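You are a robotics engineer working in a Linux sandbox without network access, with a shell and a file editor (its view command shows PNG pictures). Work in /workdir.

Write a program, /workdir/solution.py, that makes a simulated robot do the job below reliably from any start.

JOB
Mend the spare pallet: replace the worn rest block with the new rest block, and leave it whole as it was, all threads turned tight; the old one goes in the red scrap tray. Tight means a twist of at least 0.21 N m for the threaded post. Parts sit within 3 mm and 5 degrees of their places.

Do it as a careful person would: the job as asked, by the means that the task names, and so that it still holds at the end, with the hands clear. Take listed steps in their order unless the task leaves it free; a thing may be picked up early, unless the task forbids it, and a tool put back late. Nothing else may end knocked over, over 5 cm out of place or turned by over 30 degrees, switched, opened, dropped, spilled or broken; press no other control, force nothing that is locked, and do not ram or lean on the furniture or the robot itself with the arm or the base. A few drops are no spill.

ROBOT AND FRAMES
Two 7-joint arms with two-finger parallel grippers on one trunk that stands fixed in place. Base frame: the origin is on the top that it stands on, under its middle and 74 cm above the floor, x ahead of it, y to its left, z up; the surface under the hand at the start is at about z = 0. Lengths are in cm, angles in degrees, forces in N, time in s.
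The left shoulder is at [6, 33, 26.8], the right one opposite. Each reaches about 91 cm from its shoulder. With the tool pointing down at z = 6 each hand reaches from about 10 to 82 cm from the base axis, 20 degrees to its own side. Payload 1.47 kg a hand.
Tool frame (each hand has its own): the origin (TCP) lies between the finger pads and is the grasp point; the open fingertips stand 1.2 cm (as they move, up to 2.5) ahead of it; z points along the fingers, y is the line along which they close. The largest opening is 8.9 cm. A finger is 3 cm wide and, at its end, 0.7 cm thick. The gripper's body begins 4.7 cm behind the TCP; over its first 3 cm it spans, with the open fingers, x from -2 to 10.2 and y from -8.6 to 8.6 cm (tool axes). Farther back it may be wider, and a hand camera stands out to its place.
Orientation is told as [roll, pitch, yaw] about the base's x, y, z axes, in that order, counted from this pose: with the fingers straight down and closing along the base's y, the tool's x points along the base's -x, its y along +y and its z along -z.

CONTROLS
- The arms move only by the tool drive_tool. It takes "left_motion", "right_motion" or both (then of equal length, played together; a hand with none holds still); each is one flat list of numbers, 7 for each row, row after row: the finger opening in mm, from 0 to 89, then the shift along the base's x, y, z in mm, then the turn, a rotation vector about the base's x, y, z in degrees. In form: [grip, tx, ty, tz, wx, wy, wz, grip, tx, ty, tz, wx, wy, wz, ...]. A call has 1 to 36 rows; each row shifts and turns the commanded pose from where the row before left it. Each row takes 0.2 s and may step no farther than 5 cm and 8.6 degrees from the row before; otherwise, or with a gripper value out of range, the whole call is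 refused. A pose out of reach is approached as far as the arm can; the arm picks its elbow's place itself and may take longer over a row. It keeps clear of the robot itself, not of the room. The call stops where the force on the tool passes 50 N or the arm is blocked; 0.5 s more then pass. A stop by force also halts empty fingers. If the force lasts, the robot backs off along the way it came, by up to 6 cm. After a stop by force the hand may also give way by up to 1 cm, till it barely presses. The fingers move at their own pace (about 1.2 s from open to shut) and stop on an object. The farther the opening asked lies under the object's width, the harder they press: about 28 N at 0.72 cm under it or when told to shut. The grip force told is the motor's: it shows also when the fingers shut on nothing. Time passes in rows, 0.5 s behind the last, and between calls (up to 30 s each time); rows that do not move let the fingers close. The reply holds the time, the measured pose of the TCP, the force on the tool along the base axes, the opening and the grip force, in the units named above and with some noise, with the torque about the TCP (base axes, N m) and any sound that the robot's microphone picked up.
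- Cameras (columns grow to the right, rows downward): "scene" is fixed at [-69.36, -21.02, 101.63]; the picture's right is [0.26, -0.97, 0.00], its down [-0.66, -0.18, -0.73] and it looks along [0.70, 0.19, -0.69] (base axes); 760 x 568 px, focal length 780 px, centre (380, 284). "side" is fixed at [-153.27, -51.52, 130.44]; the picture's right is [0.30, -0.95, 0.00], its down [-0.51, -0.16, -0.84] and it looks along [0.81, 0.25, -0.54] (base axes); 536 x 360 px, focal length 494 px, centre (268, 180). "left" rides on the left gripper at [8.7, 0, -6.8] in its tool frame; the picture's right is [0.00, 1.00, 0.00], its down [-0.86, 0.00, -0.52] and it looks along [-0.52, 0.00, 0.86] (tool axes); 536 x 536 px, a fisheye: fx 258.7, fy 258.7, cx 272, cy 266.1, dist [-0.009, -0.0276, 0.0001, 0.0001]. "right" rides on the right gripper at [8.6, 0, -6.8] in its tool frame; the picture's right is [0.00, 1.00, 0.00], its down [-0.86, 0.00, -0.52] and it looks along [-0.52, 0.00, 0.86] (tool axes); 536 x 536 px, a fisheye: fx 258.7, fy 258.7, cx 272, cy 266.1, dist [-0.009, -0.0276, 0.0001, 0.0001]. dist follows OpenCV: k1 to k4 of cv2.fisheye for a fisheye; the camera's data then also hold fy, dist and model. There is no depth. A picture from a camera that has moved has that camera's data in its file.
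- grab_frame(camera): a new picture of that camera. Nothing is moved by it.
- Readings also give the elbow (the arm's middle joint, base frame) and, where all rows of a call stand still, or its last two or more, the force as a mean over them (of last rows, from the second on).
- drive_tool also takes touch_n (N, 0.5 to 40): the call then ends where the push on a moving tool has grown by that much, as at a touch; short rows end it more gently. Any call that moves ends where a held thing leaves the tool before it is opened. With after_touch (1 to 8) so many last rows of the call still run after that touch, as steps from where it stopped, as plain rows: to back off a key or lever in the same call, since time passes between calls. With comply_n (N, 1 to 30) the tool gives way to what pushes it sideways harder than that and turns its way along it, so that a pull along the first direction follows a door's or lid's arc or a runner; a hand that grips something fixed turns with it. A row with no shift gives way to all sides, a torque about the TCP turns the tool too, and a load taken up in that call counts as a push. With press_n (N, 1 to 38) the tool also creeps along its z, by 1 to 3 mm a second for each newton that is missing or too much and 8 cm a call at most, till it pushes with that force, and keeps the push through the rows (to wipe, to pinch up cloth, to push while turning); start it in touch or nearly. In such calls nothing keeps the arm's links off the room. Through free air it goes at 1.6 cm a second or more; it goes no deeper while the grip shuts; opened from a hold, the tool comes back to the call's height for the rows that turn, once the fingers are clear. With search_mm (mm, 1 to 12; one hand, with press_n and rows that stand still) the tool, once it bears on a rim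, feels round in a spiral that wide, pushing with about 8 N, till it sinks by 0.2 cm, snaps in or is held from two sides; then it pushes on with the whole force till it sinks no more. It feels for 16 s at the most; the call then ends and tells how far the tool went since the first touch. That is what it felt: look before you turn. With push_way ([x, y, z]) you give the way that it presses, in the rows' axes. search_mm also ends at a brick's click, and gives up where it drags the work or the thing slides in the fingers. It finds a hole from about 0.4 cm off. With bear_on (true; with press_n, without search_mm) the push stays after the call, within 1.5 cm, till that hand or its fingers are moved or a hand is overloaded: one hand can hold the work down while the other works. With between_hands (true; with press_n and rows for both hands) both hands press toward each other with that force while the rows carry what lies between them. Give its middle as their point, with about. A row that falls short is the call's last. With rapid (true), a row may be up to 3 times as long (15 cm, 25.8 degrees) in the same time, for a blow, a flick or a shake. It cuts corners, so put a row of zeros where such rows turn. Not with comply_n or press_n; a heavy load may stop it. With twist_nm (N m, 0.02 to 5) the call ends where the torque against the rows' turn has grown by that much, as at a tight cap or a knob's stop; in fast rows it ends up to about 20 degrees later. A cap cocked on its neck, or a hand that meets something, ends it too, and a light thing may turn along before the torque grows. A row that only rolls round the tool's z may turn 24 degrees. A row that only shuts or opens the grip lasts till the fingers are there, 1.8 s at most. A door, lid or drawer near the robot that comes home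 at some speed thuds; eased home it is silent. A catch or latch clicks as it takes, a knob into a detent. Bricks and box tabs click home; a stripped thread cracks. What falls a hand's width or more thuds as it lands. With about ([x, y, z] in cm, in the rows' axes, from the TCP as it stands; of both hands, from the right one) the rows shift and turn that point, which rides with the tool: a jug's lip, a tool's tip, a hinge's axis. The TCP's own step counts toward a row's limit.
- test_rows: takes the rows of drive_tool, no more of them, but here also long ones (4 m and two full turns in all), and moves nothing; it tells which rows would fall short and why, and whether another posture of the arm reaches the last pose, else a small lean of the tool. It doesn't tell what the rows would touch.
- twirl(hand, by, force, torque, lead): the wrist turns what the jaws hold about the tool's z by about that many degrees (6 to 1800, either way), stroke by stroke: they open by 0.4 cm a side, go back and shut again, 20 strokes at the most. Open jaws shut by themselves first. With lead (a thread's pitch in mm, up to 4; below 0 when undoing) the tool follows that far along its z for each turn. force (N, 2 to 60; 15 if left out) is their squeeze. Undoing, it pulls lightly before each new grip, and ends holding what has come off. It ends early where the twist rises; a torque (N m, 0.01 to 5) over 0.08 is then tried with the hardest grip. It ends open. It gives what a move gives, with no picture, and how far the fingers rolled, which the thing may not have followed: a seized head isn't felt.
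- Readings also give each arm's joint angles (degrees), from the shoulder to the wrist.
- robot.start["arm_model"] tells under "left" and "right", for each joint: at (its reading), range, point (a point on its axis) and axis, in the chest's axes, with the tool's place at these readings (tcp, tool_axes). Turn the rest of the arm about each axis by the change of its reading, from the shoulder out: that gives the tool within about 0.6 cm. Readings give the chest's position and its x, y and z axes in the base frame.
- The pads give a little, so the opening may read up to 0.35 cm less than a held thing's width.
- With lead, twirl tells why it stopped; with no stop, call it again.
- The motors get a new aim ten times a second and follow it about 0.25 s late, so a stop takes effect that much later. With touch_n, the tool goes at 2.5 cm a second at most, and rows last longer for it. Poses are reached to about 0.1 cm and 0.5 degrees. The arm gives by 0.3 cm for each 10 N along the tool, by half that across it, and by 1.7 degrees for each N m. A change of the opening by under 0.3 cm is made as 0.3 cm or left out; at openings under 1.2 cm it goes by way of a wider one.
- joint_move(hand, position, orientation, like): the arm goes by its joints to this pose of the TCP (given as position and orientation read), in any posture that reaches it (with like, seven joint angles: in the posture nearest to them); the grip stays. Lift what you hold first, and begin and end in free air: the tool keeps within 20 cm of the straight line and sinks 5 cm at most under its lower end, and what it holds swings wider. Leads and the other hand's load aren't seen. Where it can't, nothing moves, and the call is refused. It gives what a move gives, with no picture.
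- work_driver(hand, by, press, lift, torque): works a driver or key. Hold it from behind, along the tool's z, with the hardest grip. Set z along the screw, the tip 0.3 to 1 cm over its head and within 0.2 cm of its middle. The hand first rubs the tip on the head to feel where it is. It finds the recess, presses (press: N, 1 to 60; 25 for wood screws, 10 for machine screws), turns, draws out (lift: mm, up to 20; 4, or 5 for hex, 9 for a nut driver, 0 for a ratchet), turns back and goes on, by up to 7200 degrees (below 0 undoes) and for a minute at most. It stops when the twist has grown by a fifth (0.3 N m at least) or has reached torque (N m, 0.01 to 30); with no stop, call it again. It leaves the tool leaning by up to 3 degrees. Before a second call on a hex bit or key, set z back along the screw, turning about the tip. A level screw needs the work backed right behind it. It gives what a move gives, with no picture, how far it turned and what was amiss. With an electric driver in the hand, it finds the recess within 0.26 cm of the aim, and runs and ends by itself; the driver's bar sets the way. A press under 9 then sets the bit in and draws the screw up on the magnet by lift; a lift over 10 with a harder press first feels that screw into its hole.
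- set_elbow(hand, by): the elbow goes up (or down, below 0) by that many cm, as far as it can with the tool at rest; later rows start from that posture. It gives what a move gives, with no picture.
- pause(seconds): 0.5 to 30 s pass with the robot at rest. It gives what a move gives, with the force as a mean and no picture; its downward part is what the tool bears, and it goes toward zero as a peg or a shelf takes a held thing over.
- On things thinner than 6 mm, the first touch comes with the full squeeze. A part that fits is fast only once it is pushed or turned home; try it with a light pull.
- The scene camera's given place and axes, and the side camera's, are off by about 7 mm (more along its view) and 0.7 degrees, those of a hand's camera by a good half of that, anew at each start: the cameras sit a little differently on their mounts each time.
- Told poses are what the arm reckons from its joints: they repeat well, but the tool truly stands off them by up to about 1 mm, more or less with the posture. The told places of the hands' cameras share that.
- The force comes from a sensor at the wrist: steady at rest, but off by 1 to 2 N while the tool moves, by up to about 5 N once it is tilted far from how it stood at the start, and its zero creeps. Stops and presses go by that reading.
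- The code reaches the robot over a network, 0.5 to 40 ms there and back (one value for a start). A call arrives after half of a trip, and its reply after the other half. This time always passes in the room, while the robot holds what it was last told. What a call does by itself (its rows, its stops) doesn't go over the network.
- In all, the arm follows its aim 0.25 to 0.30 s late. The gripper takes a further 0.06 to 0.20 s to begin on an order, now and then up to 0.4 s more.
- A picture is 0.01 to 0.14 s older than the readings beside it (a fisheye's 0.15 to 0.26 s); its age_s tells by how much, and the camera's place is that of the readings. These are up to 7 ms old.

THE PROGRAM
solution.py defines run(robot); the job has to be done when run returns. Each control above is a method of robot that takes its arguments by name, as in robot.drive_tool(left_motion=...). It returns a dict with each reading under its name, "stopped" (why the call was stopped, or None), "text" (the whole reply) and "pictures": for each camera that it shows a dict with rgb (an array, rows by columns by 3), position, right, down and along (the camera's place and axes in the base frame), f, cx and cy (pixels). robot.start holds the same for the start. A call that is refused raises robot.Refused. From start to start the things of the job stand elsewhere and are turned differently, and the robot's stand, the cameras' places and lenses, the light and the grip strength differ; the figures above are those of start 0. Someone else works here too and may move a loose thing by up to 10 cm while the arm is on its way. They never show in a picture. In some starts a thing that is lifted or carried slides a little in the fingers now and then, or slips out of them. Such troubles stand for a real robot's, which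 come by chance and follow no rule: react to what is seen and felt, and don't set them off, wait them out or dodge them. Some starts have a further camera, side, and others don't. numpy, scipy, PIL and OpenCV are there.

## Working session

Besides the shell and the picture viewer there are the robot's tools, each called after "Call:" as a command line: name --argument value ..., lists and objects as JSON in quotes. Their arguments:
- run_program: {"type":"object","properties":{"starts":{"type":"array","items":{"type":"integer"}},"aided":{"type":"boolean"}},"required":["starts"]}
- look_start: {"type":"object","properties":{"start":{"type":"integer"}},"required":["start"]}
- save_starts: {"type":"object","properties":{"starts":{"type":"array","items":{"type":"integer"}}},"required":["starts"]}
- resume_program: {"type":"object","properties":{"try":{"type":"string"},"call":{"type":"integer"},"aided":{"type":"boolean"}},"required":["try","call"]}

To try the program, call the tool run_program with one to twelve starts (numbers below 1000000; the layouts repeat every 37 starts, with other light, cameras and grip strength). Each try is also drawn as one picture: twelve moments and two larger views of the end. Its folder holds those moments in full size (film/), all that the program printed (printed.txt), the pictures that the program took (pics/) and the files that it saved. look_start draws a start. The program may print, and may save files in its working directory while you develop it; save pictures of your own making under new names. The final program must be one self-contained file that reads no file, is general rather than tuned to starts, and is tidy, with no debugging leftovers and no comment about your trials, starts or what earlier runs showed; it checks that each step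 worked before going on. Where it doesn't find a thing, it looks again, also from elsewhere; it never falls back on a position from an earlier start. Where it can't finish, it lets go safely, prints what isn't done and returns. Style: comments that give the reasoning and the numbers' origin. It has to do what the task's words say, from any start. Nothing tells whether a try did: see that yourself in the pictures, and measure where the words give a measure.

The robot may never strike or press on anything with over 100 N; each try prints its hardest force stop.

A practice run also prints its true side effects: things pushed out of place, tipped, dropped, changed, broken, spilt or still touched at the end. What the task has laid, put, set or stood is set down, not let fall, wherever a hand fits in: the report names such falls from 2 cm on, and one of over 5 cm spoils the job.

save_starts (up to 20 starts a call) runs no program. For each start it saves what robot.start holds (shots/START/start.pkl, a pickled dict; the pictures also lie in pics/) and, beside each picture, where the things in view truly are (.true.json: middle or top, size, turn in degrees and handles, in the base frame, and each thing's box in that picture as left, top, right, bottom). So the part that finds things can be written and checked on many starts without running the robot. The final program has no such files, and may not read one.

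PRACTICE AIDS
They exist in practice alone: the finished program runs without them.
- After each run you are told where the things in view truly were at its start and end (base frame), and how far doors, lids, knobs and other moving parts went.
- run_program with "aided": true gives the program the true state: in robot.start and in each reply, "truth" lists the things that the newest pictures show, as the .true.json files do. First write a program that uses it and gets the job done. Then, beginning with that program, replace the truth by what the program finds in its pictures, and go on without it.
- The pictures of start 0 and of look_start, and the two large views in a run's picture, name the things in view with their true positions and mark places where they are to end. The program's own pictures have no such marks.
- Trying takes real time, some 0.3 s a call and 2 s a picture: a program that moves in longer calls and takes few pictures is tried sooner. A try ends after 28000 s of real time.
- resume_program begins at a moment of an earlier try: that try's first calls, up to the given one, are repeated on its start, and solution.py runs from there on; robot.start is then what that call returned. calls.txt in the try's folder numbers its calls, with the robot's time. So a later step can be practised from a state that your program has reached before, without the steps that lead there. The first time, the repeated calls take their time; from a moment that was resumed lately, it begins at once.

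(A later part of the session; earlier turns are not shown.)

View /workdir/v/a.png

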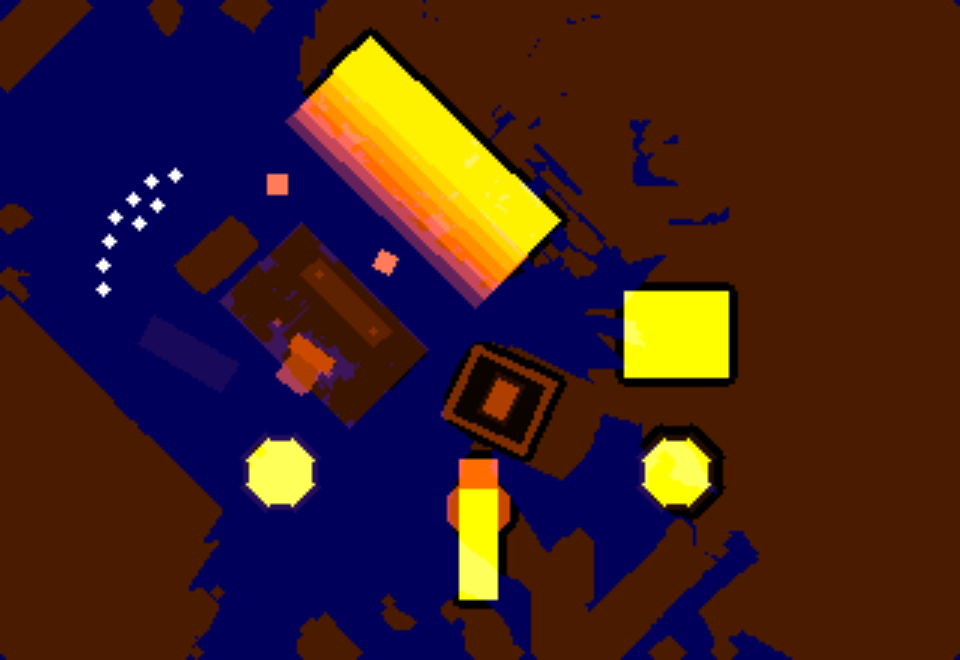

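```bash
cd /workdir && ls && wc -l src/*.py && cat mk.sh && cat ed.py
```

```text
M.pkl
cam.py
corr2.npy
crop.py
dv.py
e1.py
e2.py
e3.py
e4.py
e5.py
e6.py
ed.py
hdr.py
lay.txt
layouts.py
lg.sh
lib0.py
lib1.py
mast.npy
mk.sh
mkd.sh
mkdrop.py
mkres.py
mont.py
pA.py
pal2.npy
pics
pl.sh
probe.py
probe_dis.py
runs
shots
showp.py
sm.sh
solution.py
src
src_021
start0
t1.py
t10.py
t11.py
t2.py
t3.py
t4.py
t5.py
t6.py
t7.py
t8.py
t9.py
tab.py
tq.py
u1.py
u10.py
u11.py
u12.py
u13.py
u14.py
u15.py
u16.py
u17.py
u18.py
u19.py
u2.py
u20.py
u21.py
u22.py
u23.py
u24.py
u25.py
u26.py
u27.py
u3.py
u4.py
u5.py
u6.py
u7.py
u8.py
u9.py
v
vis.py
x_drop.py
x_head.py
x_probe.py
x_tmp.py
  160 src/a_head.py
  386 src/b_vis.py
  117 src/c_room.py
  230 src/d_arm.py
  892 src/e_job.py
   70 src/z_dev.py
 1855 total
#!/bin/bash
cd /workdir; cat src/[a-e]_*.py > vis.py; cp vis.py solution.py
[ "$1" = final ] || cat src/z_dev.py $1 >> solution.py
python3 -m pyflakes vis.py 2>/dev/null; python3 -c "import vis"
def sub(f,a,b):
    f='src/'+f+'.py'; s=open(f).read(); assert s.count(a)==1,(f,a[:80],s.count(a)); open(f,'w').write(s.replace(a,b))
def between(f,a,b,new):
    "replace from the start of a up to the start of b"
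    f='src/'+f+'.py'; s=open(f).read(); assert s.count(a)==1,(a,s.count(a)); i=s.index(a); j=s.index(b,i+1) if b else len(s); open(f,'w').write(s[:i]+new+s[j:])
```

```bash
cd /workdir && sed -n 1,520p src/e_job.py
```

```text
# ---------------------------------------------------------------- the job

STROKE = 260            # degrees of one stroke of the wrist
LEAD = 0.125 * STROKE / 360     # how far a post goes in a stroke, at 1.25 mm pitch
TIGHT = 0.21            # N m, as asked
FIRM = 0.38             # N m, what is aimed for, to have a margin
# Heights over the deck of each part's underside: where it belongs, and where it
# would stand on the tops of dowels, block or studs instead of going over them.
HOME = {BLOCK: 0.0, KEEPER: 1.2, POST: 2.2}
RIM = {BLOCK: 1.0, KEEPER: 6.6, POST: 3.6}
THREAD = 0.56           # a post not yet screwed in stands that much higher


class Part:
    def __init__(self, name, shape, pose, along=0.0):
        self.name, self.shape, self.pose = name, shape, pose
        self.home = frame([along, 0, HOME.get(shape, 0)])     # in the pallet's frame
        self.lost = False     # whether it must be searched for
        self.grip = self.in_hand = None       # while it is held: how, and its pose in the tool's frame

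    @property
    def middle(self):
        return placed(self.pose, self.shape.middle)

    @property
    def lying(self):
        return tilt(self.pose) > 40

    def boxes(self):
        if self.shape is TRAY:        # its floor, and walls of under 1 cm
            length, width, height = TRAY.size
            return [(self.pose, (length, width, FLOOR))] + [
                (self.pose @ frame(place * side), size) for side in (-1, 1)
                for place, size in ((X * (length - 1) / 2, (1, width, height)),
                                    (Y * (width - 1) / 2, (length, 1, height)))]
        return [(self.pose @ frame(UP * piece[:, 2].min()), np.ptp(piece, axis=0)) for piece in self.shape.pieces]


class Grip:
    """A way to hold a part: the tool's pose in the part's frame. The fingers close
    along the given bearing, lean about that line, and may be shifted along the part."""

    def __init__(self, shape, closing=90, lean=0, along=0):
        from_below = abs(lean) > 90           # a block on its head is taken by its flange
        self.width = 3.0 if shape is POST else np.ptp(shape.pieces[0 if from_below else -1] @ heading(closing))
        self.opening = self.width + (2.2 if abs(lean) < 40 else 1.4)      # what has fallen lies near things
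        # The pads take a post by its top 4.5 cm (more when it has to be stood up),
        # the block by its body, and the keeper just down to its underside. They
        # still hold when they go less deep by the slack.
        height, self.slack = {POST: (11.7 - abs(lean) / 25, 2.0), BLOCK: (5.1 - abs(lean) / 50, 2.3),
                              KEEPER: (2.15, 0.45)}[shape]
        if from_below:
            height, self.slack = 0.8, 1.0
        place = UP * height + along * (UP if shape is POST else X)
        self.tool = frame(place, turn(UP, closing - 90) @ turn(Y, lean) @ DOWN)
        self.cost = abs(along) + (3 if shape is BLOCK and self.width > 4 else 0)

    def keep_off(self, room, pose):
        """Back out until the tips clear what lies under them. Tells whether they do."""
        tips = box_points((-1.5, 1.5), (self.opening / 2, self.opening / 2 + 0.8), [fingertip(self.width)] * 2)
        tool = pose @ self.tool
        back = (room.rise(placed(tool, np.vstack([tips, tips * [1, -1, 1]])), 0) + 0.15) / max(-tool[2, 2], 0.3)
        self.tool = self.tool @ frame(-UP * np.clip(back, 0, self.slack))
        self.cost += 2 * max(back, 0)
        return back < self.slack + 0.3        # the arm gives by that much at 10 N


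class EndGrip(Grip):
    """A lying block held between its top and its underside, from the given bearing in
    its frame. It cannot be stood up so, but the hand spans the other way."""

    def __init__(self, way, side):
        self.width, self.opening, self.slack, self.cost = BLOCK.size[2], BLOCK.size[2] + 1.4, 1.5, 5
        self.tool = frame(BLOCK.middle, np.c_[np.cross(UP * side, heading(way)), UP * side, heading(way)])


class Job:
    def __init__(self, robot):
        self.robot = robot
        self.arm, self.idle = Arm(robot, "left"), Arm(robot, "right")
        self.pallet = None
        self.mount = np.zeros(6)      # the hand camera's error
        self.parts = []
        self.reserved = None          # where the keeper plate is to be put aside
        self.bare = False             # where the table is free
        self.leaflet = []             # boxes that cover the leaflet
        self.other = 0                # heights of whatever else is on the table
        self.step = None              # what is being done

    # ------------------------------------------------------------ looking

    def look(self):
        """A picture from the hand, which must have come to rest."""
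        picture = self.robot.grab_frame(camera=self.arm.side)["pictures"][self.arm.side]
        return View(picture, self.mount, self.arm.pose, self.arm.read("gripper_width"))

    def look_round(self, point, height, twists=(-110, 0, 110)):
        """Views from all sides of a point: the camera circles it as the hand turns.
        Where the hand has no room, it looks from farther out in front of the arm."""
        self.arm.unwind()
        out = (point - self.arm.shoulder) * [1, 1, 0]
        point = self.arm.shoulder + unit(out) * np.clip(norm(out), 22, 62) + UP * height
        aside = unit((self.arm.shoulder + X * 30 - point) * [1, 1, 0])
        room, views = self.room(), []
        for twist in sorted(twists, reverse=bool(self.arm.polar(self.arm.aim)[3] > 0)):
            for distance in (0, 6, 12, 18):
                pose = self.arm.upright(point + aside * distance, twist)
                rise = max(room.rise(placed(pose, hand_points(self.arm.opening)), 3.5) + 2, 0)
                route = self.find_route(shifted(pose, UP * rise)) if rise < 14 else None
                if route:
                    self.arm.follow(route, 4)
                    views.append(self.look())
                    break
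        return views or [self.look()]

    def pallet_boxes(self):
        """Deck, studs, dowels, and the brass bar with its pins."""
        boxes = [(PALLET_MIDDLE - UP * DECK, (30, 18.5, DECK)), (0 * X, (4.6, 0.6, 1.0)), (BAR, BAR_SIZE)]
        for side in (-1, 1):
            boxes += [(X * 6 * side, (0.8, 0.8, 3.6)), (BAR + X * 6.5 * side, (0.8, 0.8, 3.2))]
        return [(self.pallet @ frame(place), size) for place, size in boxes]

    def boxes(self, without=None):
        boxes = ROBOT_BOXES + self.leaflet + [(frame(self.idle.aim[:3, 3] - UP * 3), (14, 17, 30))]
        if self.pallet is not None:
            boxes += self.pallet_boxes()
        for part in self.parts:
            if part is not without and part.in_hand is None:
                boxes = boxes + part.boxes()
        return boxes

    def room(self, without=None):
        return Room(self.boxes(without), self.other)

    def screened(self, views, part):
        """The views, told what may hide the part: the other parts on the pallet."""
        for view in views:
            view.screens = [box for other in self.parts for box in other.boxes()
                            if other is not part and other.in_hand is None and self.on_pallet(other)]
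        return views

    def use(self, side):
        """Work with one arm, and keep the other one aside."""
        if self.arm.side != side:
            self.arm, self.idle = self.idle, self.arm
        self.idle.park()
        self.arm.rise()
        self.arm.open(8.9)
        # At rest a hand is twisted by about half a turn, and only joint 7 tells which
        # way round. The right arm is the left one's mirror image.
        twist = self.arm.read("joint angles")[6] * (1 if side == "left" else -1)
        self.arm.play(self.arm.roll(-0.4 * twist))

    def survey(self):
        """Find all things, and learn how the hand's camera sits."""
        self.parts = []
        hands = {side: Arm(self.robot, side) for side in ("left", "right")}       # as they stood at the start
        views = [View(picture, tool=hands[name].pose, opening=hands[name].opening) if name in hands else View(picture)
                 for name, picture in self.robot.start["pictures"].items()]
        for side, way in ((None, 0), ("left", -40), ("right", 40)):
            if side:          # the first pictures did not do: look from over the middle
                self.use(side)
                views = self.look_round(self.arm.shoulder + heading(way) * 26, 36)
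            seat = guess_seat(views)
            if seat is None:
                continue
            self.use("left" if seat[1] > 0 else "right")
            views = self.look_round(seat, 29, (-120, -60, 0, 60, 120))
            seat = guess_seat(views)
            pallet = None if seat is None else search_pallet(views, seat)
            self.pallet = None if pallet is None else fit_pallet(pallet, views, self.mount)
            if self.pallet is not None:
                break
        else:
            raise GiveUp("the pallet is nowhere to be seen")

        self.posts = [Part("post", POST, None, along) for along in STUDS]
        self.keeper, self.worn = Part("keeper plate", KEEPER, None), Part("worn block", BLOCK, None)
        self.parts = self.posts + [self.keeper, self.worn]
        for part in self.parts:
            part.pose = self.pallet @ part.home
        self.leaflet = find_leaflet(views, self.pallet)
        self.new, self.tray = Part("new block", BLOCK, None), Part("scrap tray", TRAY, None)
        for part in (self.tray, self.new):
            self.discover(part, views, self.pallet[:3, 3])
            self.parts.append(part)
        self.chart(views)

    def chart(self, views):
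        """Note where the table is bare. What covers it besides the known things is
        taken to be as high as the post stand."""
        self.bare = self.bare | bare_table(views, self.pallet)
        known = ndimage.distance_transform_edt(Room(self.boxes()).heights == 0) * Room.STEP
        self.other = 3.0 * ~self.bare * ((known > 1.5) | (self.other > 0))

    def discover(self, part, views, centre):
        """Search the whole table for a part, from more places if need be."""
        for way in (None, 60, -60, 0, 120, -120):
            if way is not None:
                centre = self.arm.shoulder + heading(way) * 36
                views = self.look_round(centre, 32)
            if self.locate(part, views, centre, 45):
                return
        raise GiveUp(f"the {part.name} is nowhere to be seen")

    def locate(self, part, views, centre, reach):
        """Search the views for a part. Tells whether it was found."""
        # Other things of its colour must not be taken for it: its twin, or the brass bar.
        alike = [box for other in self.parts for box in other.boxes()
                 if other is not part and other.shape is part.shape]
        if part.shape is KEEPER:
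            alike.append((self.pallet @ frame(BAR), BAR_SIZE))
        for view, (pose, (length, width, height)) in itertools.product(views, alike):
            view.hide(placed(pose, slab(length + 0.6, width + 0.6, 0.3, np.linspace(0, height + 0.3, 5))))
        taken, likely = self.boxes(part), []
        if part.lost and part is not self.tray:   # it may have dropped home, straight down, or on anything
            taken = ROBOT_BOXES + self.leaflet + alike
            likely = [self.pallet @ part.home, part.pose, shifted(part.pose, -UP * part.pose[2, 3])]
        pose = search(part.shape, self.screened(views, part), centre, reach, taken, likely)
        if pose is not None:
            if part.lost and pose[:3, 0] @ part.pose[:3, 0] < 0:      # of two like turns, the nearer
                pose = pose @ level([0, 0, 0], 180)
            part.pose, part.lost = pose, False
            self.straighten(part)
        return pose is not None

    def straighten(self, part):
        """Make use of how a part must lie: level ones rest on table or deck."""
        if part.shape in (POST, KEEPER) and tilt(part.pose) > 90:     # both ends look alike
            part.pose = spun(part.pose, turn(part.pose[:3, 1], 180), part.middle)
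        if tilt(part.pose) < (5 if part.shape is BLOCK else 3):
            foot = part.pose[:3, 3].copy()
            if np.abs(RESTS - foot[2]).min() < 0.7:
                foot[2] = RESTS[np.argmin(np.abs(RESTS - foot[2]))]
            part.pose = level(foot, bearing(part.pose[:3, 0]))

    def recover(self, part):
        """Find a part that is not where it was."""
        views = self.look_round(part.middle, 24)
        self.check_pallet(views)
        if not self.locate(part, views, part.middle, 20):
            self.discover(part, self.look_round(part.middle, 34), part.middle)
        self.chart(views)
        if part.shape is POST and part.lying:
            self.find_bore(part)

    def find_bore(self, post):
        """Turn a lying post's frame so that its underside is the end with the dark bore."""
        ends = [post.pose, spun(post.pose, turn(post.pose[:3, 1], 180), post.middle)]
        angles = np.radians(np.arange(0, 360, 30))
        ring = np.c_[np.cos(angles), np.sin(angles), 0 * angles]
        shades = []       # the light in the middle of each end against that round it
        for end in ends:
            view = self.face(end)
            if view is None:
                shades.append(0.85)
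                continue
            end = fit(POST, end, [view], FLAT)
            middle, rim = sample(view.tone[..., 2], view.project(placed(end, [0.2 * ring, 0.95 * ring])))
            shades.append(middle.mean() / np.median(rim))
            if shades[-1] < 0.7:
                break
        post.pose = ends[int(np.argmin(shades))]

    def face(self, end):
        """A view of a lying post's underside from 10 cm before it, or None."""
        room, hand = self.room(), hand_points(self.arm.opening)
        outward = bearing(-end[:3, 2])
        eye = end[:3, 3] * [1, 1, 0] + (heading(outward) + UP) * 10
        poses = [frame(eye - heading(way) * 8.7, turn(UP, way + 180) @ DOWN)      # the camera is 8.7 cm off the TCP
                 for way in outward + np.arange(-90, 91, 30)]
        poses = [shifted(pose, UP * max(room.rise(placed(pose, hand), 2) + 1.5, 0)) for pose in poses]
        for pose in sorted(poses, key=lambda pose: pose[2, 3] + 0.5 * gap(pose, end)):
            route = pose[2, 3] < 26 and abs(self.arm.polar(pose)[3]) <= MAX_TWIST and self.find_route(pose)
            if route:
                self.arm.follow(route, 4)
                return self.look()
        return None

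    def check_pallet(self, views):
        """Follow the pallet, and what is on it, if it has been pushed or moved."""
        pallet = fit_pallet(self.pallet, views)
        if pallet is None:
            pallet = search_pallet(views, self.pallet[:3, 3], bearing(self.pallet[:3, 0]))
            pallet = None if pallet is None else fit_pallet(pallet, views)
        # Smaller differences are within what a single view can tell.
        if pallet is not None and (gap(pallet, self.pallet) > 0.25 or norm(turn_between(pallet, self.pallet)) > 1.2):
            for part in self.parts:
                if part.in_hand is None and self.on_pallet(part):
                    part.pose = pallet @ inverse(self.pallet) @ part.pose
            self.pallet = pallet

    def confirm(self, part, view, window=1.0):
        """Check that a part lies about where it is thought to, and correct that."""
        pose = fit(part.shape, part.pose, self.screened([view], part), FLAT, window)
        # Moved along its length, the keeper still fits on its long sides, but better elsewhere.
        slides = np.arange(-10, 10.1, 0.5)[:, None] * pose[:3, 0] * (part.shape is KEEPER)
        scores = match(part.shape, pose, [view], 4, slides)       # glare can eat 3 pixels of an edge
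        if scores[len(slides) // 2] < max(0.5, scores.max() - 0.12):
            part.lost = True
            raise Trouble("it is not where it was")
        moved, part.pose = gap(pose, part.pose), pose
        return moved

    def on_pallet(self, part):
        """Whether a part is at its place, or for a post at least on its stud."""
        offset = placed(inverse(self.pallet @ part.home), part.pose[:3, 3])
        return (norm(offset[:2]) < 0.5 and -0.5 < offset[2] < (0.8 if part.shape is POST else 0.35)
                and tilt(part.pose) < (3 if offset[2] > 0.35 else 6))

    def in_tray(self, part):
        """Whether a part's middle is well inside the walls, and it is down on the floor."""
        pose = inverse(self.tray.pose) @ part.pose
        return ((np.abs(placed(pose, part.shape.middle)[:2]) < TRAY.size[:2] / 2 - 1.5).all()
                and placed(pose, part.shape.vertices)[:, 2].min() < 1.0)

    # ------------------------------------------------------------ planning

    def spots(self, part, lying=False):
        """Poses on bare table to put a part aside in, each with its cost."""
        taken = Room(self.boxes(part)).heights > 0
        free = ndimage.distance_transform_edt(self.bare & ~taken) * Room.STEP
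        points = square(self.pallet[:3, 3], 34, 1.0, [0]).reshape(-1, 3)
        reach = norm(points - self.arm.shoulder)
        cost = 0.3 * norm(points - part.middle * [1, 1, 0]) + 2 * np.maximum(24 - reach, 0) + np.maximum(reach - 55, 0)
        # A standing post is taller than the hand's camera passes when it works
        # low, and that sweeps 10.4 cm round the TCP.
        shunned = [(post.middle, 14 if part.shape is not POST else 9) for post in self.posts
                   if post is not part and not self.on_pallet(post)]
        shunned += [(other.middle, 22) for other in self.parts if other is not part and tilt(other.pose) > 1]
        if part.shape is POST:
            shunned += [(self.pallet[:3, 3], 15), (self.new.middle, 15), (self.tray.middle, 15), (self.reserved, 14)]
        for point, distance in shunned:
            cost += 2 * np.maximum(distance - norm((points - point)[:, :2]), 0)
        yaws = [0] if part.shape is POST and not lying else np.arange(0, 180, 15)
        way_up = np.eye(4)
        if lying:         # along x, with the same side on top as now; a block on its head goes on its end
            along = turn(UP, -bearing(part.pose[:3, 2])) @ part.pose[:3, :3]
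            along = turn(Y, (90 if part.shape is POST else 100) - tilt(part.pose)) @ along
            way_up = resting(part.shape, turn(Y, 100) if tilt(part.pose) > 140 else along)
        half = np.ptp(placed(way_up, part.shape.vertices), axis=0) / 2
        spine = np.linspace(half[1] - half[0], half[0] - half[1], 5)[:, None]
        slack = np.array([Room.at(free, points[:, None] + spine * heading(yaw)).min(1) for yaw in yaws]) - half[1]
        wanted = 12 if lying else 6       # a leaning hand needs more room
        cost = cost + 1.2 * np.maximum(wanted - slack, 0) + 20 * np.maximum(2 - slack, 0)
        found = []
        for _ in range(9 if lying else 5):
            way, index = np.unravel_index(np.argmin(cost), cost.shape)
            found.append((level(points[index], yaws[way]) @ way_up, cost[way, index]))
            cost[:, norm(points - points[index]) < 4] = np.inf
        return found

    def routes(self, room, start, goal, points, loaded):
        """Ways for the hand (with its points) from pose to pose over whatever is
        in between, the lowest and shortest first. They differ in which of swinging,
        reaching out and twisting comes first. A load goes just over things, so that
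        it cannot fall far; the empty hand goes higher."""
        first, last = self.arm.polar(start), self.arm.polar(goal)
        # Twisting pushes the elbow out of line, so it should wait till after the upright.
        early_twist = self.arm.passes_upright(start, goal) * min(abs(last[3] - first[3]) / 5, 10)
        found = []
        for way, out, twist in itertools.product((0.5, 0, 1), repeat=3):
            poses = self.arm.swing(first, first + (last - first) * [way, out, 0.5, twist, 0.5, 0.5], last)
            hands = np.array([placed(pose, points) for pose in poses])
            rises = room.rise(hands, 2)
            beside = rises > 22           # too high to go over, so it has to go close by
            rises = np.where(beside, room.rise(hands, 0), rises) + (1.0 if loaded else 2.5)
            own = np.array([pose[2, 3] for pose in poses])
            heights = own + np.clip(ndimage.maximum_filter1d(rises, 3), 0, 22)
            # No dips between two humps.
            heights = np.minimum(np.maximum.accumulate(heights), np.maximum.accumulate(heights[::-1])[::-1])
            if not loaded:
                away = np.array([min(gap(pose, start), gap(pose, goal)) for pose in poses])
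                heights = np.maximum(heights, np.minimum(own + away, 18))
            cost = heights.max() + heights.mean() + 0.2 * len(poses) + 10 * beside.mean() + 100 * (rises.max() > 25)
            cost += early_twist * ((out, twist) != (1, 0))
            found.append((cost, [shifted(pose, UP * rise) for pose, rise in zip(poses, heights - own)] + [goal]))
        return [route for _, route in sorted(found, key=lambda pair: pair[0])]

    def grips(self, part, room):
        """The ways to take hold of a part as it lies."""
        if part.in_hand is not None:
            part.grip.tool = inverse(part.in_hand)
            return [part.grip]
        if part.shape is POST and self.on_pallet(part):
            return [Grip(POST)]
        closings = {POST: across(part.pose) + np.array([0, 180]) if part.lying else range(0, 360, 30),
                    BLOCK: (90, 270, 0, 180), KEEPER: (90, 270)}[part.shape]
        leans = (125, 140, 155) if tilt(part.pose) > 140 else (45, 60, 75, 90) if part.lying else (0, 12, 24, 36)
        leans = sorted({lean * side for lean in leans for side in (1, -1)}, key=abs)
        shifts = {POST: (0, 2, -2, 4, -4, -6) if part.lying else (0,), BLOCK: (0,), KEEPER: (0, 4.5, -4.5)}[part.shape]
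        grips = [Grip(part.shape, *way) for way in itertools.product(closings, leans, shifts)]
        if part.shape is BLOCK and 70 < tilt(part.pose) < 110:
            down = bearing(-part.pose[2, :2])
            grips += [EndGrip(down + lean, side) for lean in (0, 15, -15, 30, -30) for side in (1, -1)]
        return [grip for grip in grips if grip.keep_off(room, part.pose)]

    def awkward(self, room, tool, opening):
        """A cost for a pose of the hand; from 100 on it will not do."""
        twist, lean = self.arm.polar(tool)[3], 180 - tilt(tool)
        wrist = tool[:3, 3] - 25 * tool[:3, 2]
        own, other = (norm((wrist - arm.shoulder)[:2]) for arm in (self.arm, self.idle))
        # With the wrist near its shoulder the arm is folded up, and the elbow dives
        # toward the table; the more so as the fingers point outward.
        outward = max(tool[:3, 2] @ unit((tool[:3, 3] - self.arm.shoulder) * [1, 1, 0]), 0)
        folded = max(19 + 18 * outward - own, 0)
        return (room.tightness(placed(tool, hand_points(opening)))
                + 2 * (twist / 90) ** 2 + 0.2 * max(abs(twist) - MAX_TWIST, 0) + 100 * (abs(twist) > MAX_TWIST + 25)
                + 0.1 * lean + 2 * (lean / 45) ** 2 + 0.8 * folded + 100 * (folded > 12) + 0.8 * max(30 - other, 0))

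    def turned_goals(self, room, part, goals):
        """The goals, given as (pose, cost), in all turns that serve as well."""
        any_way_round = tilt(goals[0][0]) < 1 if part.shape is POST else part.lying
        found = []
        for (goal, cost), spin in itertools.product(goals, range(0, 360, 30 if any_way_round else 180)):
            goal = spun(goal, turn(UP, spin), placed(goal, part.shape.middle))
            if part is self.keeper and spin and goal[2, 3] > DECK:
                cost += 8         # it fits both ways round, but goes back as it was if it can
            if tilt(goal) > 40:   # what is laid down must then be within the hand's reach from its top
                grips = [Grip(part.shape, across(goal) + way, lean) for way in (0, 180) for lean in (45, -45)]
                later = min([self.awkward(room, goal @ grip.tool, grip.opening)
                             for grip in grips if grip.keep_off(room, goal)], default=100)
                if later >= 100:
                    continue
                cost += later
            found.append((goal, cost))
        return found

    def choose(self, part, goals):
        """The easiest grip and goal that have room and are in reach, or None."""
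        room, options = self.room(part), []
        goals = self.turned_goals(room, part, goals)
        for grip in self.grips(part, room):
            start = part.pose @ grip.tool
            if part.shape is POST and self.on_pallet(part):
                start = self.arm.upright(start[:3, 3])
            cost = grip.cost + self.awkward(room, start, grip.opening)
            for goal, extra in goals if cost < 100 else ():
                end = goal @ grip.tool
                swing = abs(self.arm.polar(end)[3] - self.arm.polar(start)[3])
                ending = self.awkward(room, end, grip.opening)
                if ending < 100:
                    options.append((cost + extra + ending + swing / 60, grip, start, end))
        options.sort(key=lambda option: option[0])
        hand, ways_in, failures = hand_points(self.arm.opening), {}, 0
        for _, grip, start, end in options:
            if grip not in ways_in:
                routes = self.routes(self.room(), self.arm.aim, start @ frame(-UP * 9), hand, False)
                ways_in[grip] = next((route + [start] for route in routes[:3]
                                      if self.arm.reaches(route + [start])), None)
            if ways_in[grip] is None:
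                continue
            load = np.vstack([hand, placed(inverse(grip.tool), shape_points(part.shape))])
            routes = self.routes(room, start, end, load, True)
            way_out = [end @ frame(-UP * 9), shifted(end @ frame(-UP * 9), UP * 8)]
            if any(self.arm.reaches(ways_in[grip], route, way_out) for route in routes[:3]):
                return grip, end @ inverse(grip.tool)
            failures += 1
            if failures > 20:
                break
        return None

    def plan(self, part, goals):
        """A grip and a goal. If there are none, room is made for the next try."""
        choice = self.choose(part, goals)
        if choice:
            return choice
        if part.in_hand is None and not self.on_pallet(part):
            self.make_room(part)
        raise Trouble("the hand could not get round it")

    def make_room(self, part):
        """Bring a fallen part into the open as it lies, or take away a tall one that
        stands within the camera's sweep. Failing both, drag it."""
        movable = [part] if part.lying and part.shape is not KEEPER else []
        movable += [other for other in self.posts + [self.new] if other is not part and tilt(part.pose) > 1
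                    and tilt(other.pose) < 1 and not self.on_pallet(other) and norm(other.middle - part.middle) < 14]
        for thing in movable:
            choice = self.choose(thing, self.spots(thing, thing.lying))
            if choice:
                self.take(thing, choice[0])
                self.set_down(thing, choice[1])
                return
        self.drag(part)

    # ------------------------------------------------------------ handling

    def find_route(self, goal, part=None):
        """The best route to a pose that the arm can follow, or None."""
        points = hand_points(self.arm.opening)
        if part:
            points = np.vstack([points, placed(part.in_hand, shape_points(part.shape))])
        routes = self.routes(self.room(), self.arm.aim, goal, points, bool(part))
        return next((route for route in routes[:12] if self.arm.reaches(route)), None)

    def travel(self, goal, part=None):
        """Go to a pose. A load goes slowly, so that it stays on its feet if it slips."""
        if self.arm.passes_upright(self.arm.aim, goal) and not self.arm.flipped():
            self.arm.raise_elbow(3)
        route = self.find_route(goal, part)
        if not route:
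            raise Trouble("the arm finds no way there")
        self.arm.follow(route, 1.6 if part else 4)

    def approach(self, part, grip, twist=None):
        """Bring the open fingers round a part, checking it from afar and close up."""
        def tool():
            pose = part.pose @ grip.tool
            return pose if twist is None else self.arm.upright(pose[:3, 3], twist)

        def hover():
            return tool() @ frame(-UP * (7 if part.shape is POST else 9))

        self.arm.open(grip.opening)
        self.travel(hover())
        if self.arm.flipped():        # this can only be undone with empty fingers
            self.arm.unwind()
            self.travel(hover())
```

```bash
cd /workdir && sed -n 520,900p src/e_job.py
```

```text
            self.travel(hover())
        view = self.look()
        if self.on_pallet(part):
            self.check_pallet([view])
        if self.on_pallet(part) and part.shape is BLOCK:
            part.pose = self.pallet @ part.home   # the keeper's bed shows it better than its scuffed top
        else:
            self.confirm(part, view)
        self.arm.line(hover() @ frame(UP * 2))
        if self.arm.line(tool(), step=0.5, rest=2, touch_n=5):
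            part.lost = True
            raise Trouble("something is in the fingers' way")
        if part.shape is BLOCK and part.lying:
            return            # the fingers and their shadow now hide its outline
        if self.confirm(part, self.look(), 0.6) > 0.5:
            part.lost = True
            raise Trouble("it has moved")

    def take(self, part, grip):
        """Pick a part up and lift it off whatever it sat on."""
        seated = self.on_pallet(part)
        if seated and part.shape is POST:
            self.unscrew(part, grip)
        else:
            self.approach(part, grip)
            self.arm.grip(grip.width)
        part.grip, part.in_hand = grip, inverse(self.arm.pose) @ part.pose
        if not self.lifts(DECK + RIM[part.shape] + 0.6 - part.pose[2, 3] if seated else 1.5):
            part.in_hand, part.lost = None, True
            raise Trouble("it is stuck")

    def lifts(self, rise):
        """Tells whether what is held comes up freely. The pallet weighs about 28 N
        and is loose: a part that sticks must not lift it."""
        return not self.arm.line(shifted(self.arm.aim, UP * rise), step=0.5, touch_n=12)

    def sight_load(self, part):
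        """See how the part sits in the fingers now: it may have slid or tipped."""
        view, found = self.look(), []
        for slide, free in itertools.product((0, 1.2, 2.4) if part.shape is POST else (0, 1.2), (STANDING, LOOSE)):
            pose = fit(part.shape, self.arm.pose @ part.in_hand @ frame(-UP * slide), [view], free)
            # The more has changed, the better it has to fit to be believed.
            doubt = 0.05 * bool(slide) + (free is LOOSE) * (0.08 if part.shape is POST else 0.2)
            found.append((match(part.shape, pose, [view], 3) - doubt, pose))
        score, pose = max(found, key=lambda pair: pair[0])
        if score > 0.5:
            part.in_hand = inverse(self.arm.pose) @ pose
        return view

    def release(self, part, height):
        """Open the fingers, draw back, and see that the part stays at that height."""
        pose, part.in_hand = self.arm.pose @ part.in_hand, None
        part.pose = pose if tilt(pose) > 40 else level([*pose[:2, 3], height], bearing(pose[:3, 0]))
        self.arm.open(self.arm.load + 1.4)
        self.arm.line(self.arm.aim @ frame(-UP * 9), step=1.5, rest=2)
        self.confirm(part, self.look())

    def set_down(self, part, goal):
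        """Carry the part to the goal and lower it until it stands."""
        self.travel(shifted(goal, UP * 1.5) @ inverse(part.in_hand), part)
        self.sight_load(part)
        self.lower(part, goal)

    def lower(self, part, goal):
        self.arm.line(shifted(goal, UP * 1.5) @ inverse(part.in_hand), step=1.2)
        if not self.arm.line(shifted(self.arm.aim, -UP * 3), step=0.3, touch_n=3):
            raise Trouble("it does not touch down")
        self.release(part, goal[2, 3])

    def fit_on(self, part, goal):
        """Carry the part over its place on the pallet and lower it home, still held."""
        like = inverse(self.pallet @ part.home) @ goal        # which of its like turns
        bottom = DECK + HOME[part.shape] + (THREAD if part.shape is POST else 0)

        def tool(height):
            pose = self.pallet @ part.home @ level([0, 0, 0], bearing(like[:3, 0]))
            return shifted(pose, UP * (height - pose[2, 3])) @ inverse(part.in_hand)

        def proud():
            return (self.arm.pose @ part.in_hand)[2, 3] - bottom

        rim = DECK + RIM[part.shape]
        self.travel(tool(max(rim + 1.5, 7.5)), part)
        for attempt in range(4):
            self.check_pallet([self.sight_load(part)])
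            if part.shape is POST and (tilt(part.in_hand) < 177 or norm(part.in_hand[:2, 3]) > 1):
                raise Trouble("it sits too far askew in the fingers to be turned")
            self.arm.settle(tool(rim + 0.5), part.in_hand[:3, 3])
            self.arm.line(shifted(self.arm.aim, -UP * (proud() + 0.6)), step=0.3, touch_n=5)
            # The fits leave under 0.1 cm of play. A part that stops on a rim is felt
            # in; one that is home must not be, as the spiral would drag the pallet.
            for _ in range(2):
                if proud() > 0.4:
                    self.arm.rest(press_n=8, search_mm=4, push_way=[0, 0, -1])
            if proud() < 0.4:
                return
            self.arm.line(shifted(self.arm.aim, UP * (max(rim + 1.5, 7.5) - bottom - proud())), step=0.6, rest=2)
        raise Trouble("it does not go home")

    def drag(self, part):
        """Draw a part 3.5 cm away from what it lies against. Fingertips 1.6 cm apart
        ride on a lying post without letting it roll, and fit in the keeper's window."""
        room, opening = self.room(part), 1.6
        points = placed(part.pose, shape_points(part.shape))

        def hindrance(way):       # how far things stand up into its path, or it would fall
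            path = points + heading(way) * np.array([1, 2, 3.5])[:, None, None]
            drop = points[:, 2].min() - Room.at(room.heights, path[-1].mean(0))
            return (np.clip(Room.at(room.padded[1], path) - path[..., 2], 0, 1).mean()
                    + np.clip(Room.at(room.padded[2], path[-1]) - path[-1, :, 2], 0, 1).mean() + 0.1 * max(drop, 0))

        to_open = unit(self.spots(part, part.lying)[0][0][:3, 3] - part.middle)
        pull = heading(min(range(0, 360, 15), key=lambda way: hindrance(way) - 0.02 * heading(way) @ to_open)) * 3.5
        length = bearing(part.pose[:3, 2 if part.lying else 0])
        top = np.r_[part.middle[:2], points[:, 2].max() + fingertip(opening)]
        poses = [frame(top, turn(UP, length + yaw) @ turn(Y, lean) @ DOWN)
                 for yaw in (0, 180) for lean in (0, 20, -20, 35, -35)]
        poses.sort(key=lambda pose: self.awkward(room, pose, opening))
        self.arm.open(opening)
        tool = next((pose for pose in poses if self.find_route(shifted(pose, UP * 4))), poses[0])
        self.travel(shifted(tool, UP * 4))
        part.lost = True
        self.arm.line(shifted(tool, -UP * 3.5), step=0.5, touch_n=4)
        self.arm.line(shifted(self.arm.aim, pull), step=0.3, rest=2, press_n=4, push_way=[0, 0, -1])
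        self.arm.line(shifted(self.arm.aim, UP * 5), step=0.6)

    def let_go(self):
        """After a trouble: set down what is still held, and get the hand clear."""
        for part in self.parts:
            if part.in_hand is not None and self.arm.holds():
                with suppress(Trouble):
                    self.arm.line(shifted(self.arm.aim, UP * 2), step=0.5, rest=2, touch_n=12)
                    self.sight_load(part)
                    part.pose = self.arm.pose @ part.in_hand
                    self.set_down(part, self.plan(part, self.spots(part))[1])
            if part.in_hand is not None and self.arm.holds():
                with suppress(Trouble):       # no way to a better spot: down where it is
                    self.arm.line(shifted(self.arm.aim, -UP * 30), step=0.5, touch_n=3)
            if part.in_hand is not None:
                part.pose, part.in_hand, part.lost = self.arm.pose @ part.in_hand, None, True
        with suppress(Trouble):
            # Empty fingers stay as they are: opening could knock over what fell beside them.
            self.arm.open(self.arm.read("gripper_width") + 1.4 * (self.arm.read("gripper_force") > 5))
            if self.arm.aim[2, 3] < 24:
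                self.arm.withdraw()

    # ------------------------------------------------------------ threads

    def centre_on(self, post, twist):
        """Put the open hand exactly on the axis of a post that is on its stud."""
        point = placed(self.pallet @ post.home, UP * 11.7)
        point[2] = post.pose[2, 3] + 11.7
        self.arm.play(self.arm.roll(twist - self.arm.polar(self.arm.aim)[3]))
        self.arm.settle(self.arm.upright(point, twist), np.zeros(3))

    def regrip(self, twist):
        """Open, turn the wrist back to the twist, and grip the post again.
        Returns the sensor's zeros for lift and torque."""
        # A hand that is off the post's axis makes it bind, and the readings jump.
        # Giving way at both ends of a stroke brings the hand onto the axis.
        self.arm.give_way()
        self.arm.open(4.2)
        poses = self.arm.roll(twist - self.arm.polar(self.arm.aim)[3])
        self.arm.play(poses + poses[-1:] * 3)
        zeros = self.arm.force()[2], self.arm.read("wrist_torque")[2]
        self.arm.grip(3.0)
        self.arm.give_way()
        return zeros

    def unscrew(self, post, grip):
        """Turn a post out, and end holding it."""
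        self.approach(post, grip, -STROKE / 2)
        post.pose = fit(POST, post.pose, [self.look()], STANDING, 0.6)
        self.centre_on(post, -STROKE / 2)
        # A post that has only been put on its stud jams when it is turned out
        # at once; it comes free after a part turn inward.
        jammed = post.pose[2, 3] > DECK + HOME[POST] + THREAD - 0.15
        for _ in range(14):
            if jammed:
                self.regrip(0)
                self.arm.play(self.arm.roll(-STROKE / 2, -LEAD / 2), twist_nm=0.2)
            lift, torque = self.regrip(-STROKE / 2)
            # The arm gives by 0.3 cm for 10 N: these rises pull with 4 N while it
            # turns and with 10 N at the end, unless the post has come off.
            stroke = [shifted(pose, UP * 0.12) for pose in [self.arm.aim] + self.arm.roll(STROKE, LEAD)]
            self.arm.play(stroke + [shifted(stroke[-1], UP * 0.18)] * 4)
            jammed = abs(self.arm.read("wrist_torque")[2] - torque) > 0.18
            eased = shifted(self.arm.aim, -UP * (0.3 + jammed * LEAD))
            # The thread's last turn has play, so only a real lift shows that it is off.
            if self.arm.force()[2] - lift > -3.8 and self.lifts(1.2):
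                post.pose = shifted(post.pose, UP * (self.arm.pose[2, 3] - 11.7 - post.pose[2, 3]))
                return
            self.arm.line(eased)
        raise Trouble("it does not come off")

    def run_in(self, post):
        """Put a post on its stud, and turn it in to just short of the keeper plate.
        One post alone would tip the plate over the block's flange, and its far end
        would then keep the other post off its thread."""
        if self.on_pallet(post):
            self.approach(post, Grip(POST), STROKE / 2)
        else:
            # On the thread's mouth a post can lean far over, so it gets its first
            # stroke before the fingers open.
            goal = self.fetch(post)
            twist = self.arm.polar(goal @ inverse(post.in_hand))[3]
            self.fit_on(post, spun(goal, turn(UP, STROKE / 2 - twist)))
            post.pose, post.in_hand = shifted(self.pallet @ post.home, UP * (THREAD - LEAD)), None
            self.stroke_in()
            self.arm.open(5.2)
        self.centre_on(post, STROKE / 2)
        for _ in range(int((post.pose[2, 3] - DECK - HOME[POST]) / LEAD)):
            self.regrip(STROKE / 2)
            if self.stroke_in():
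                break
        if self.leave(post) > THREAD / 2:
            raise Trouble("its thread has not caught")

    def stroke_in(self):
        """Tells whether the post bears on something: running in takes under 0.05 N m."""
        return self.arm.play(self.arm.roll(-STROKE, -LEAD), twist_nm=0.1)

    def leave(self, post):
        """Let go of a post, and see how far it stands over its home."""
        self.arm.open(5.2)
        self.arm.rest(2)
        post.pose = fit(POST, shifted(self.pallet @ post.home, UP * 0.2), [self.look()], STANDING, 0.7)
        self.arm.line(shifted(self.arm.aim, UP * 8))
        return post.pose[2, 3] - DECK - HOME[POST]

    def creep(self):
        """Turn on in steps of 3 degrees, for as long as the post bears but does not
        hold firmly. Tells the torque that it bore at the end, and the turn."""
        _, zero = self.regrip(60)
        torques = []
        while len(torques) < 40:
            self.arm.play(self.arm.roll(-3) * 3)
            torques.append(self.arm.read("wrist_torque")[2] - zero)
            # One reading can be 0.1 N m off, so a firm stop has to show twice. The
            # fingers slip at 0.35 to 0.55 N m, well before the thread could strip.
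            if len(torques) >= 3 and min(torques[-2:]) > FIRM:
                return min(torques[-2:]), 3 * len(torques)
            loose = len(torques) >= 4 and np.median(torques[-4:]) < 0.07
            slipping = np.median([0] * 10 + torques[-20:]) > 1.4 * TIGHT
            if loose or slipping:
                break
        return np.median(torques[-10:]), 3 * len(torques)

    def tighten(self, post):
        """Turn a post until it holds. Tells how far the hand had to turn."""
        self.approach(post, Grip(POST), 60)
        self.centre_on(post, 60)
        turned = 0
        for _ in range(8):
            torque, degrees = self.creep()
            turned += degrees
            if torque > 1.25 * TIGHT:
                break
            self.regrip(STROKE / 2)
            self.stroke_in()
            turned += STROKE / 2 - self.arm.polar(self.arm.aim)[3]
        if self.leave(post) > 0.25:
            raise Trouble("it is not down on the keeper plate")
        if torque < 1.1 * TIGHT:
            raise Trouble("it does not get tight")
        return turned

    # ------------------------------------------------------------ steps

    def attempt(self, step, action, *parts):
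        """Do a step; after a trouble let go, look afresh and try again."""
        self.step = step
        for _ in range(9):
            try:
                self.arm.unwind()
                for thing in self.parts:
                    if thing.lost:
                        self.recover(thing)
                return action(*parts)
            except Trouble as trouble:
                reason = str(trouble)
                print(f"Trouble to {step}: {reason}.")
                self.let_go()
        raise GiveUp(reason)

    def move_aside(self, part):
        grip, goal = self.plan(part, self.spots(part))
        self.take(part, grip)
        self.set_down(part, goal)

    def stand_up(self, part):
        """A part that is not level sits askew in the fingers, so it is set down first."""
        if tilt(part.pose) > 1 and not self.on_pallet(part):
            self.move_aside(part)
            self.arm.unwind()

    def put_aside(self, part):
        if tilt(part.pose) > 1 or part.pose[2, 3] > 0.3:      # else it stands on the table already
            self.move_aside(part)

    def scrap(self, part):
        if self.in_tray(part):
            return
        self.stand_up(part)
        floor = self.tray.pose @ frame(UP * FLOOR)
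        grip, goal = self.plan(part, [(floor @ level([0, 0, 0], yaw), 0) for yaw in range(0, 180, 30)])
        self.take(part, grip)
        # Over the rim's height all the way, since the tray may have been moved.
        self.arm.line(shifted(self.arm.aim, UP * max(6.5 - (self.arm.pose @ part.in_hand)[2, 3], 0)), step=1.2)
        self.travel(shifted(goal, UP * 6.5) @ inverse(part.in_hand), part)
        before = self.tray.pose
        self.confirm(self.tray, self.look(), 1.5)
        self.lower(part, shifted(goal, (self.tray.pose - before)[:3, 3]))
        if not self.in_tray(part):
            raise Trouble("it is not in the tray")

    def fetch(self, part):
        """Pick a part up for its place on the pallet; tells the pose it is to have."""
        self.stand_up(part)
        grip, goal = self.plan(part, [(self.pallet @ part.home, 0)])
        self.take(part, grip)
        return goal

    def put_on(self, part):
        if not self.on_pallet(part):
            self.fit_on(part, self.fetch(part))
            self.release(part, DECK + HOME[part.shape])
        if not self.on_pallet(part):
            raise Trouble("it is not at its place")

    def inspect(self):
        """A last look from all sides at the pallet, and at the tray."""
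        views = self.look_round(self.pallet[:3, 3], 28)
        self.check_pallet(views)
        for part in self.posts + [self.keeper, self.new]:
            # Only the posts show their height well; they are down only if all is.
            part.pose = fit(part.shape, self.pallet @ part.home, self.screened(views, part),
                            STANDING if part.shape is POST else FLAT)
            if match(part.shape, part.pose, views) < 0.35 or not self.on_pallet(part):
                raise Trouble(f"the {part.name} is not at its place")
        for part in (self.tray, self.worn):
            part.lost = match(part.shape, fit(part.shape, part.pose, views, FLAT), views, 1.5) < 0.3

    def mend(self):
        self.attempt("find the things", self.survey)
        self.reserved = self.spots(self.keeper)[0][0][:3, 3]
        for number, post in enumerate(self.posts, 1):
            self.attempt(f"take post {number} off", self.put_aside, post)
        self.attempt("take the keeper plate off", self.put_aside, self.keeper)
        self.attempt("put the worn block in the tray", self.scrap, self.worn)
        self.attempt("put the new block on", self.put_on, self.new)
        self.attempt("put the keeper plate back", self.put_on, self.keeper)
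        for number, post in enumerate(self.posts, 1):
            self.attempt(f"screw post {number} on", self.run_in, post)
        # Tightening one post can ease the other, so they take turns until one
        # holds at once: within the 25 degrees that pads and wrist give.
        for visit in range(8):
            turned = self.attempt("turn the posts tight", self.tighten, self.posts[(visit + 1) % 2])
            if visit >= 2 and turned < 25:
                break
        self.attempt("check the pallet", self.inspect)
        self.attempt("keep the worn block in the tray", self.scrap, self.worn)


def run(robot):
    job = Job(robot)
    try:
        job.mend()
        print("The pallet is mended.")
    except GiveUp as error:
        with suppress(Trouble):
            job.arm.rise()
        print(f"Not done: {job.step}, and all after it ({error}).")
```

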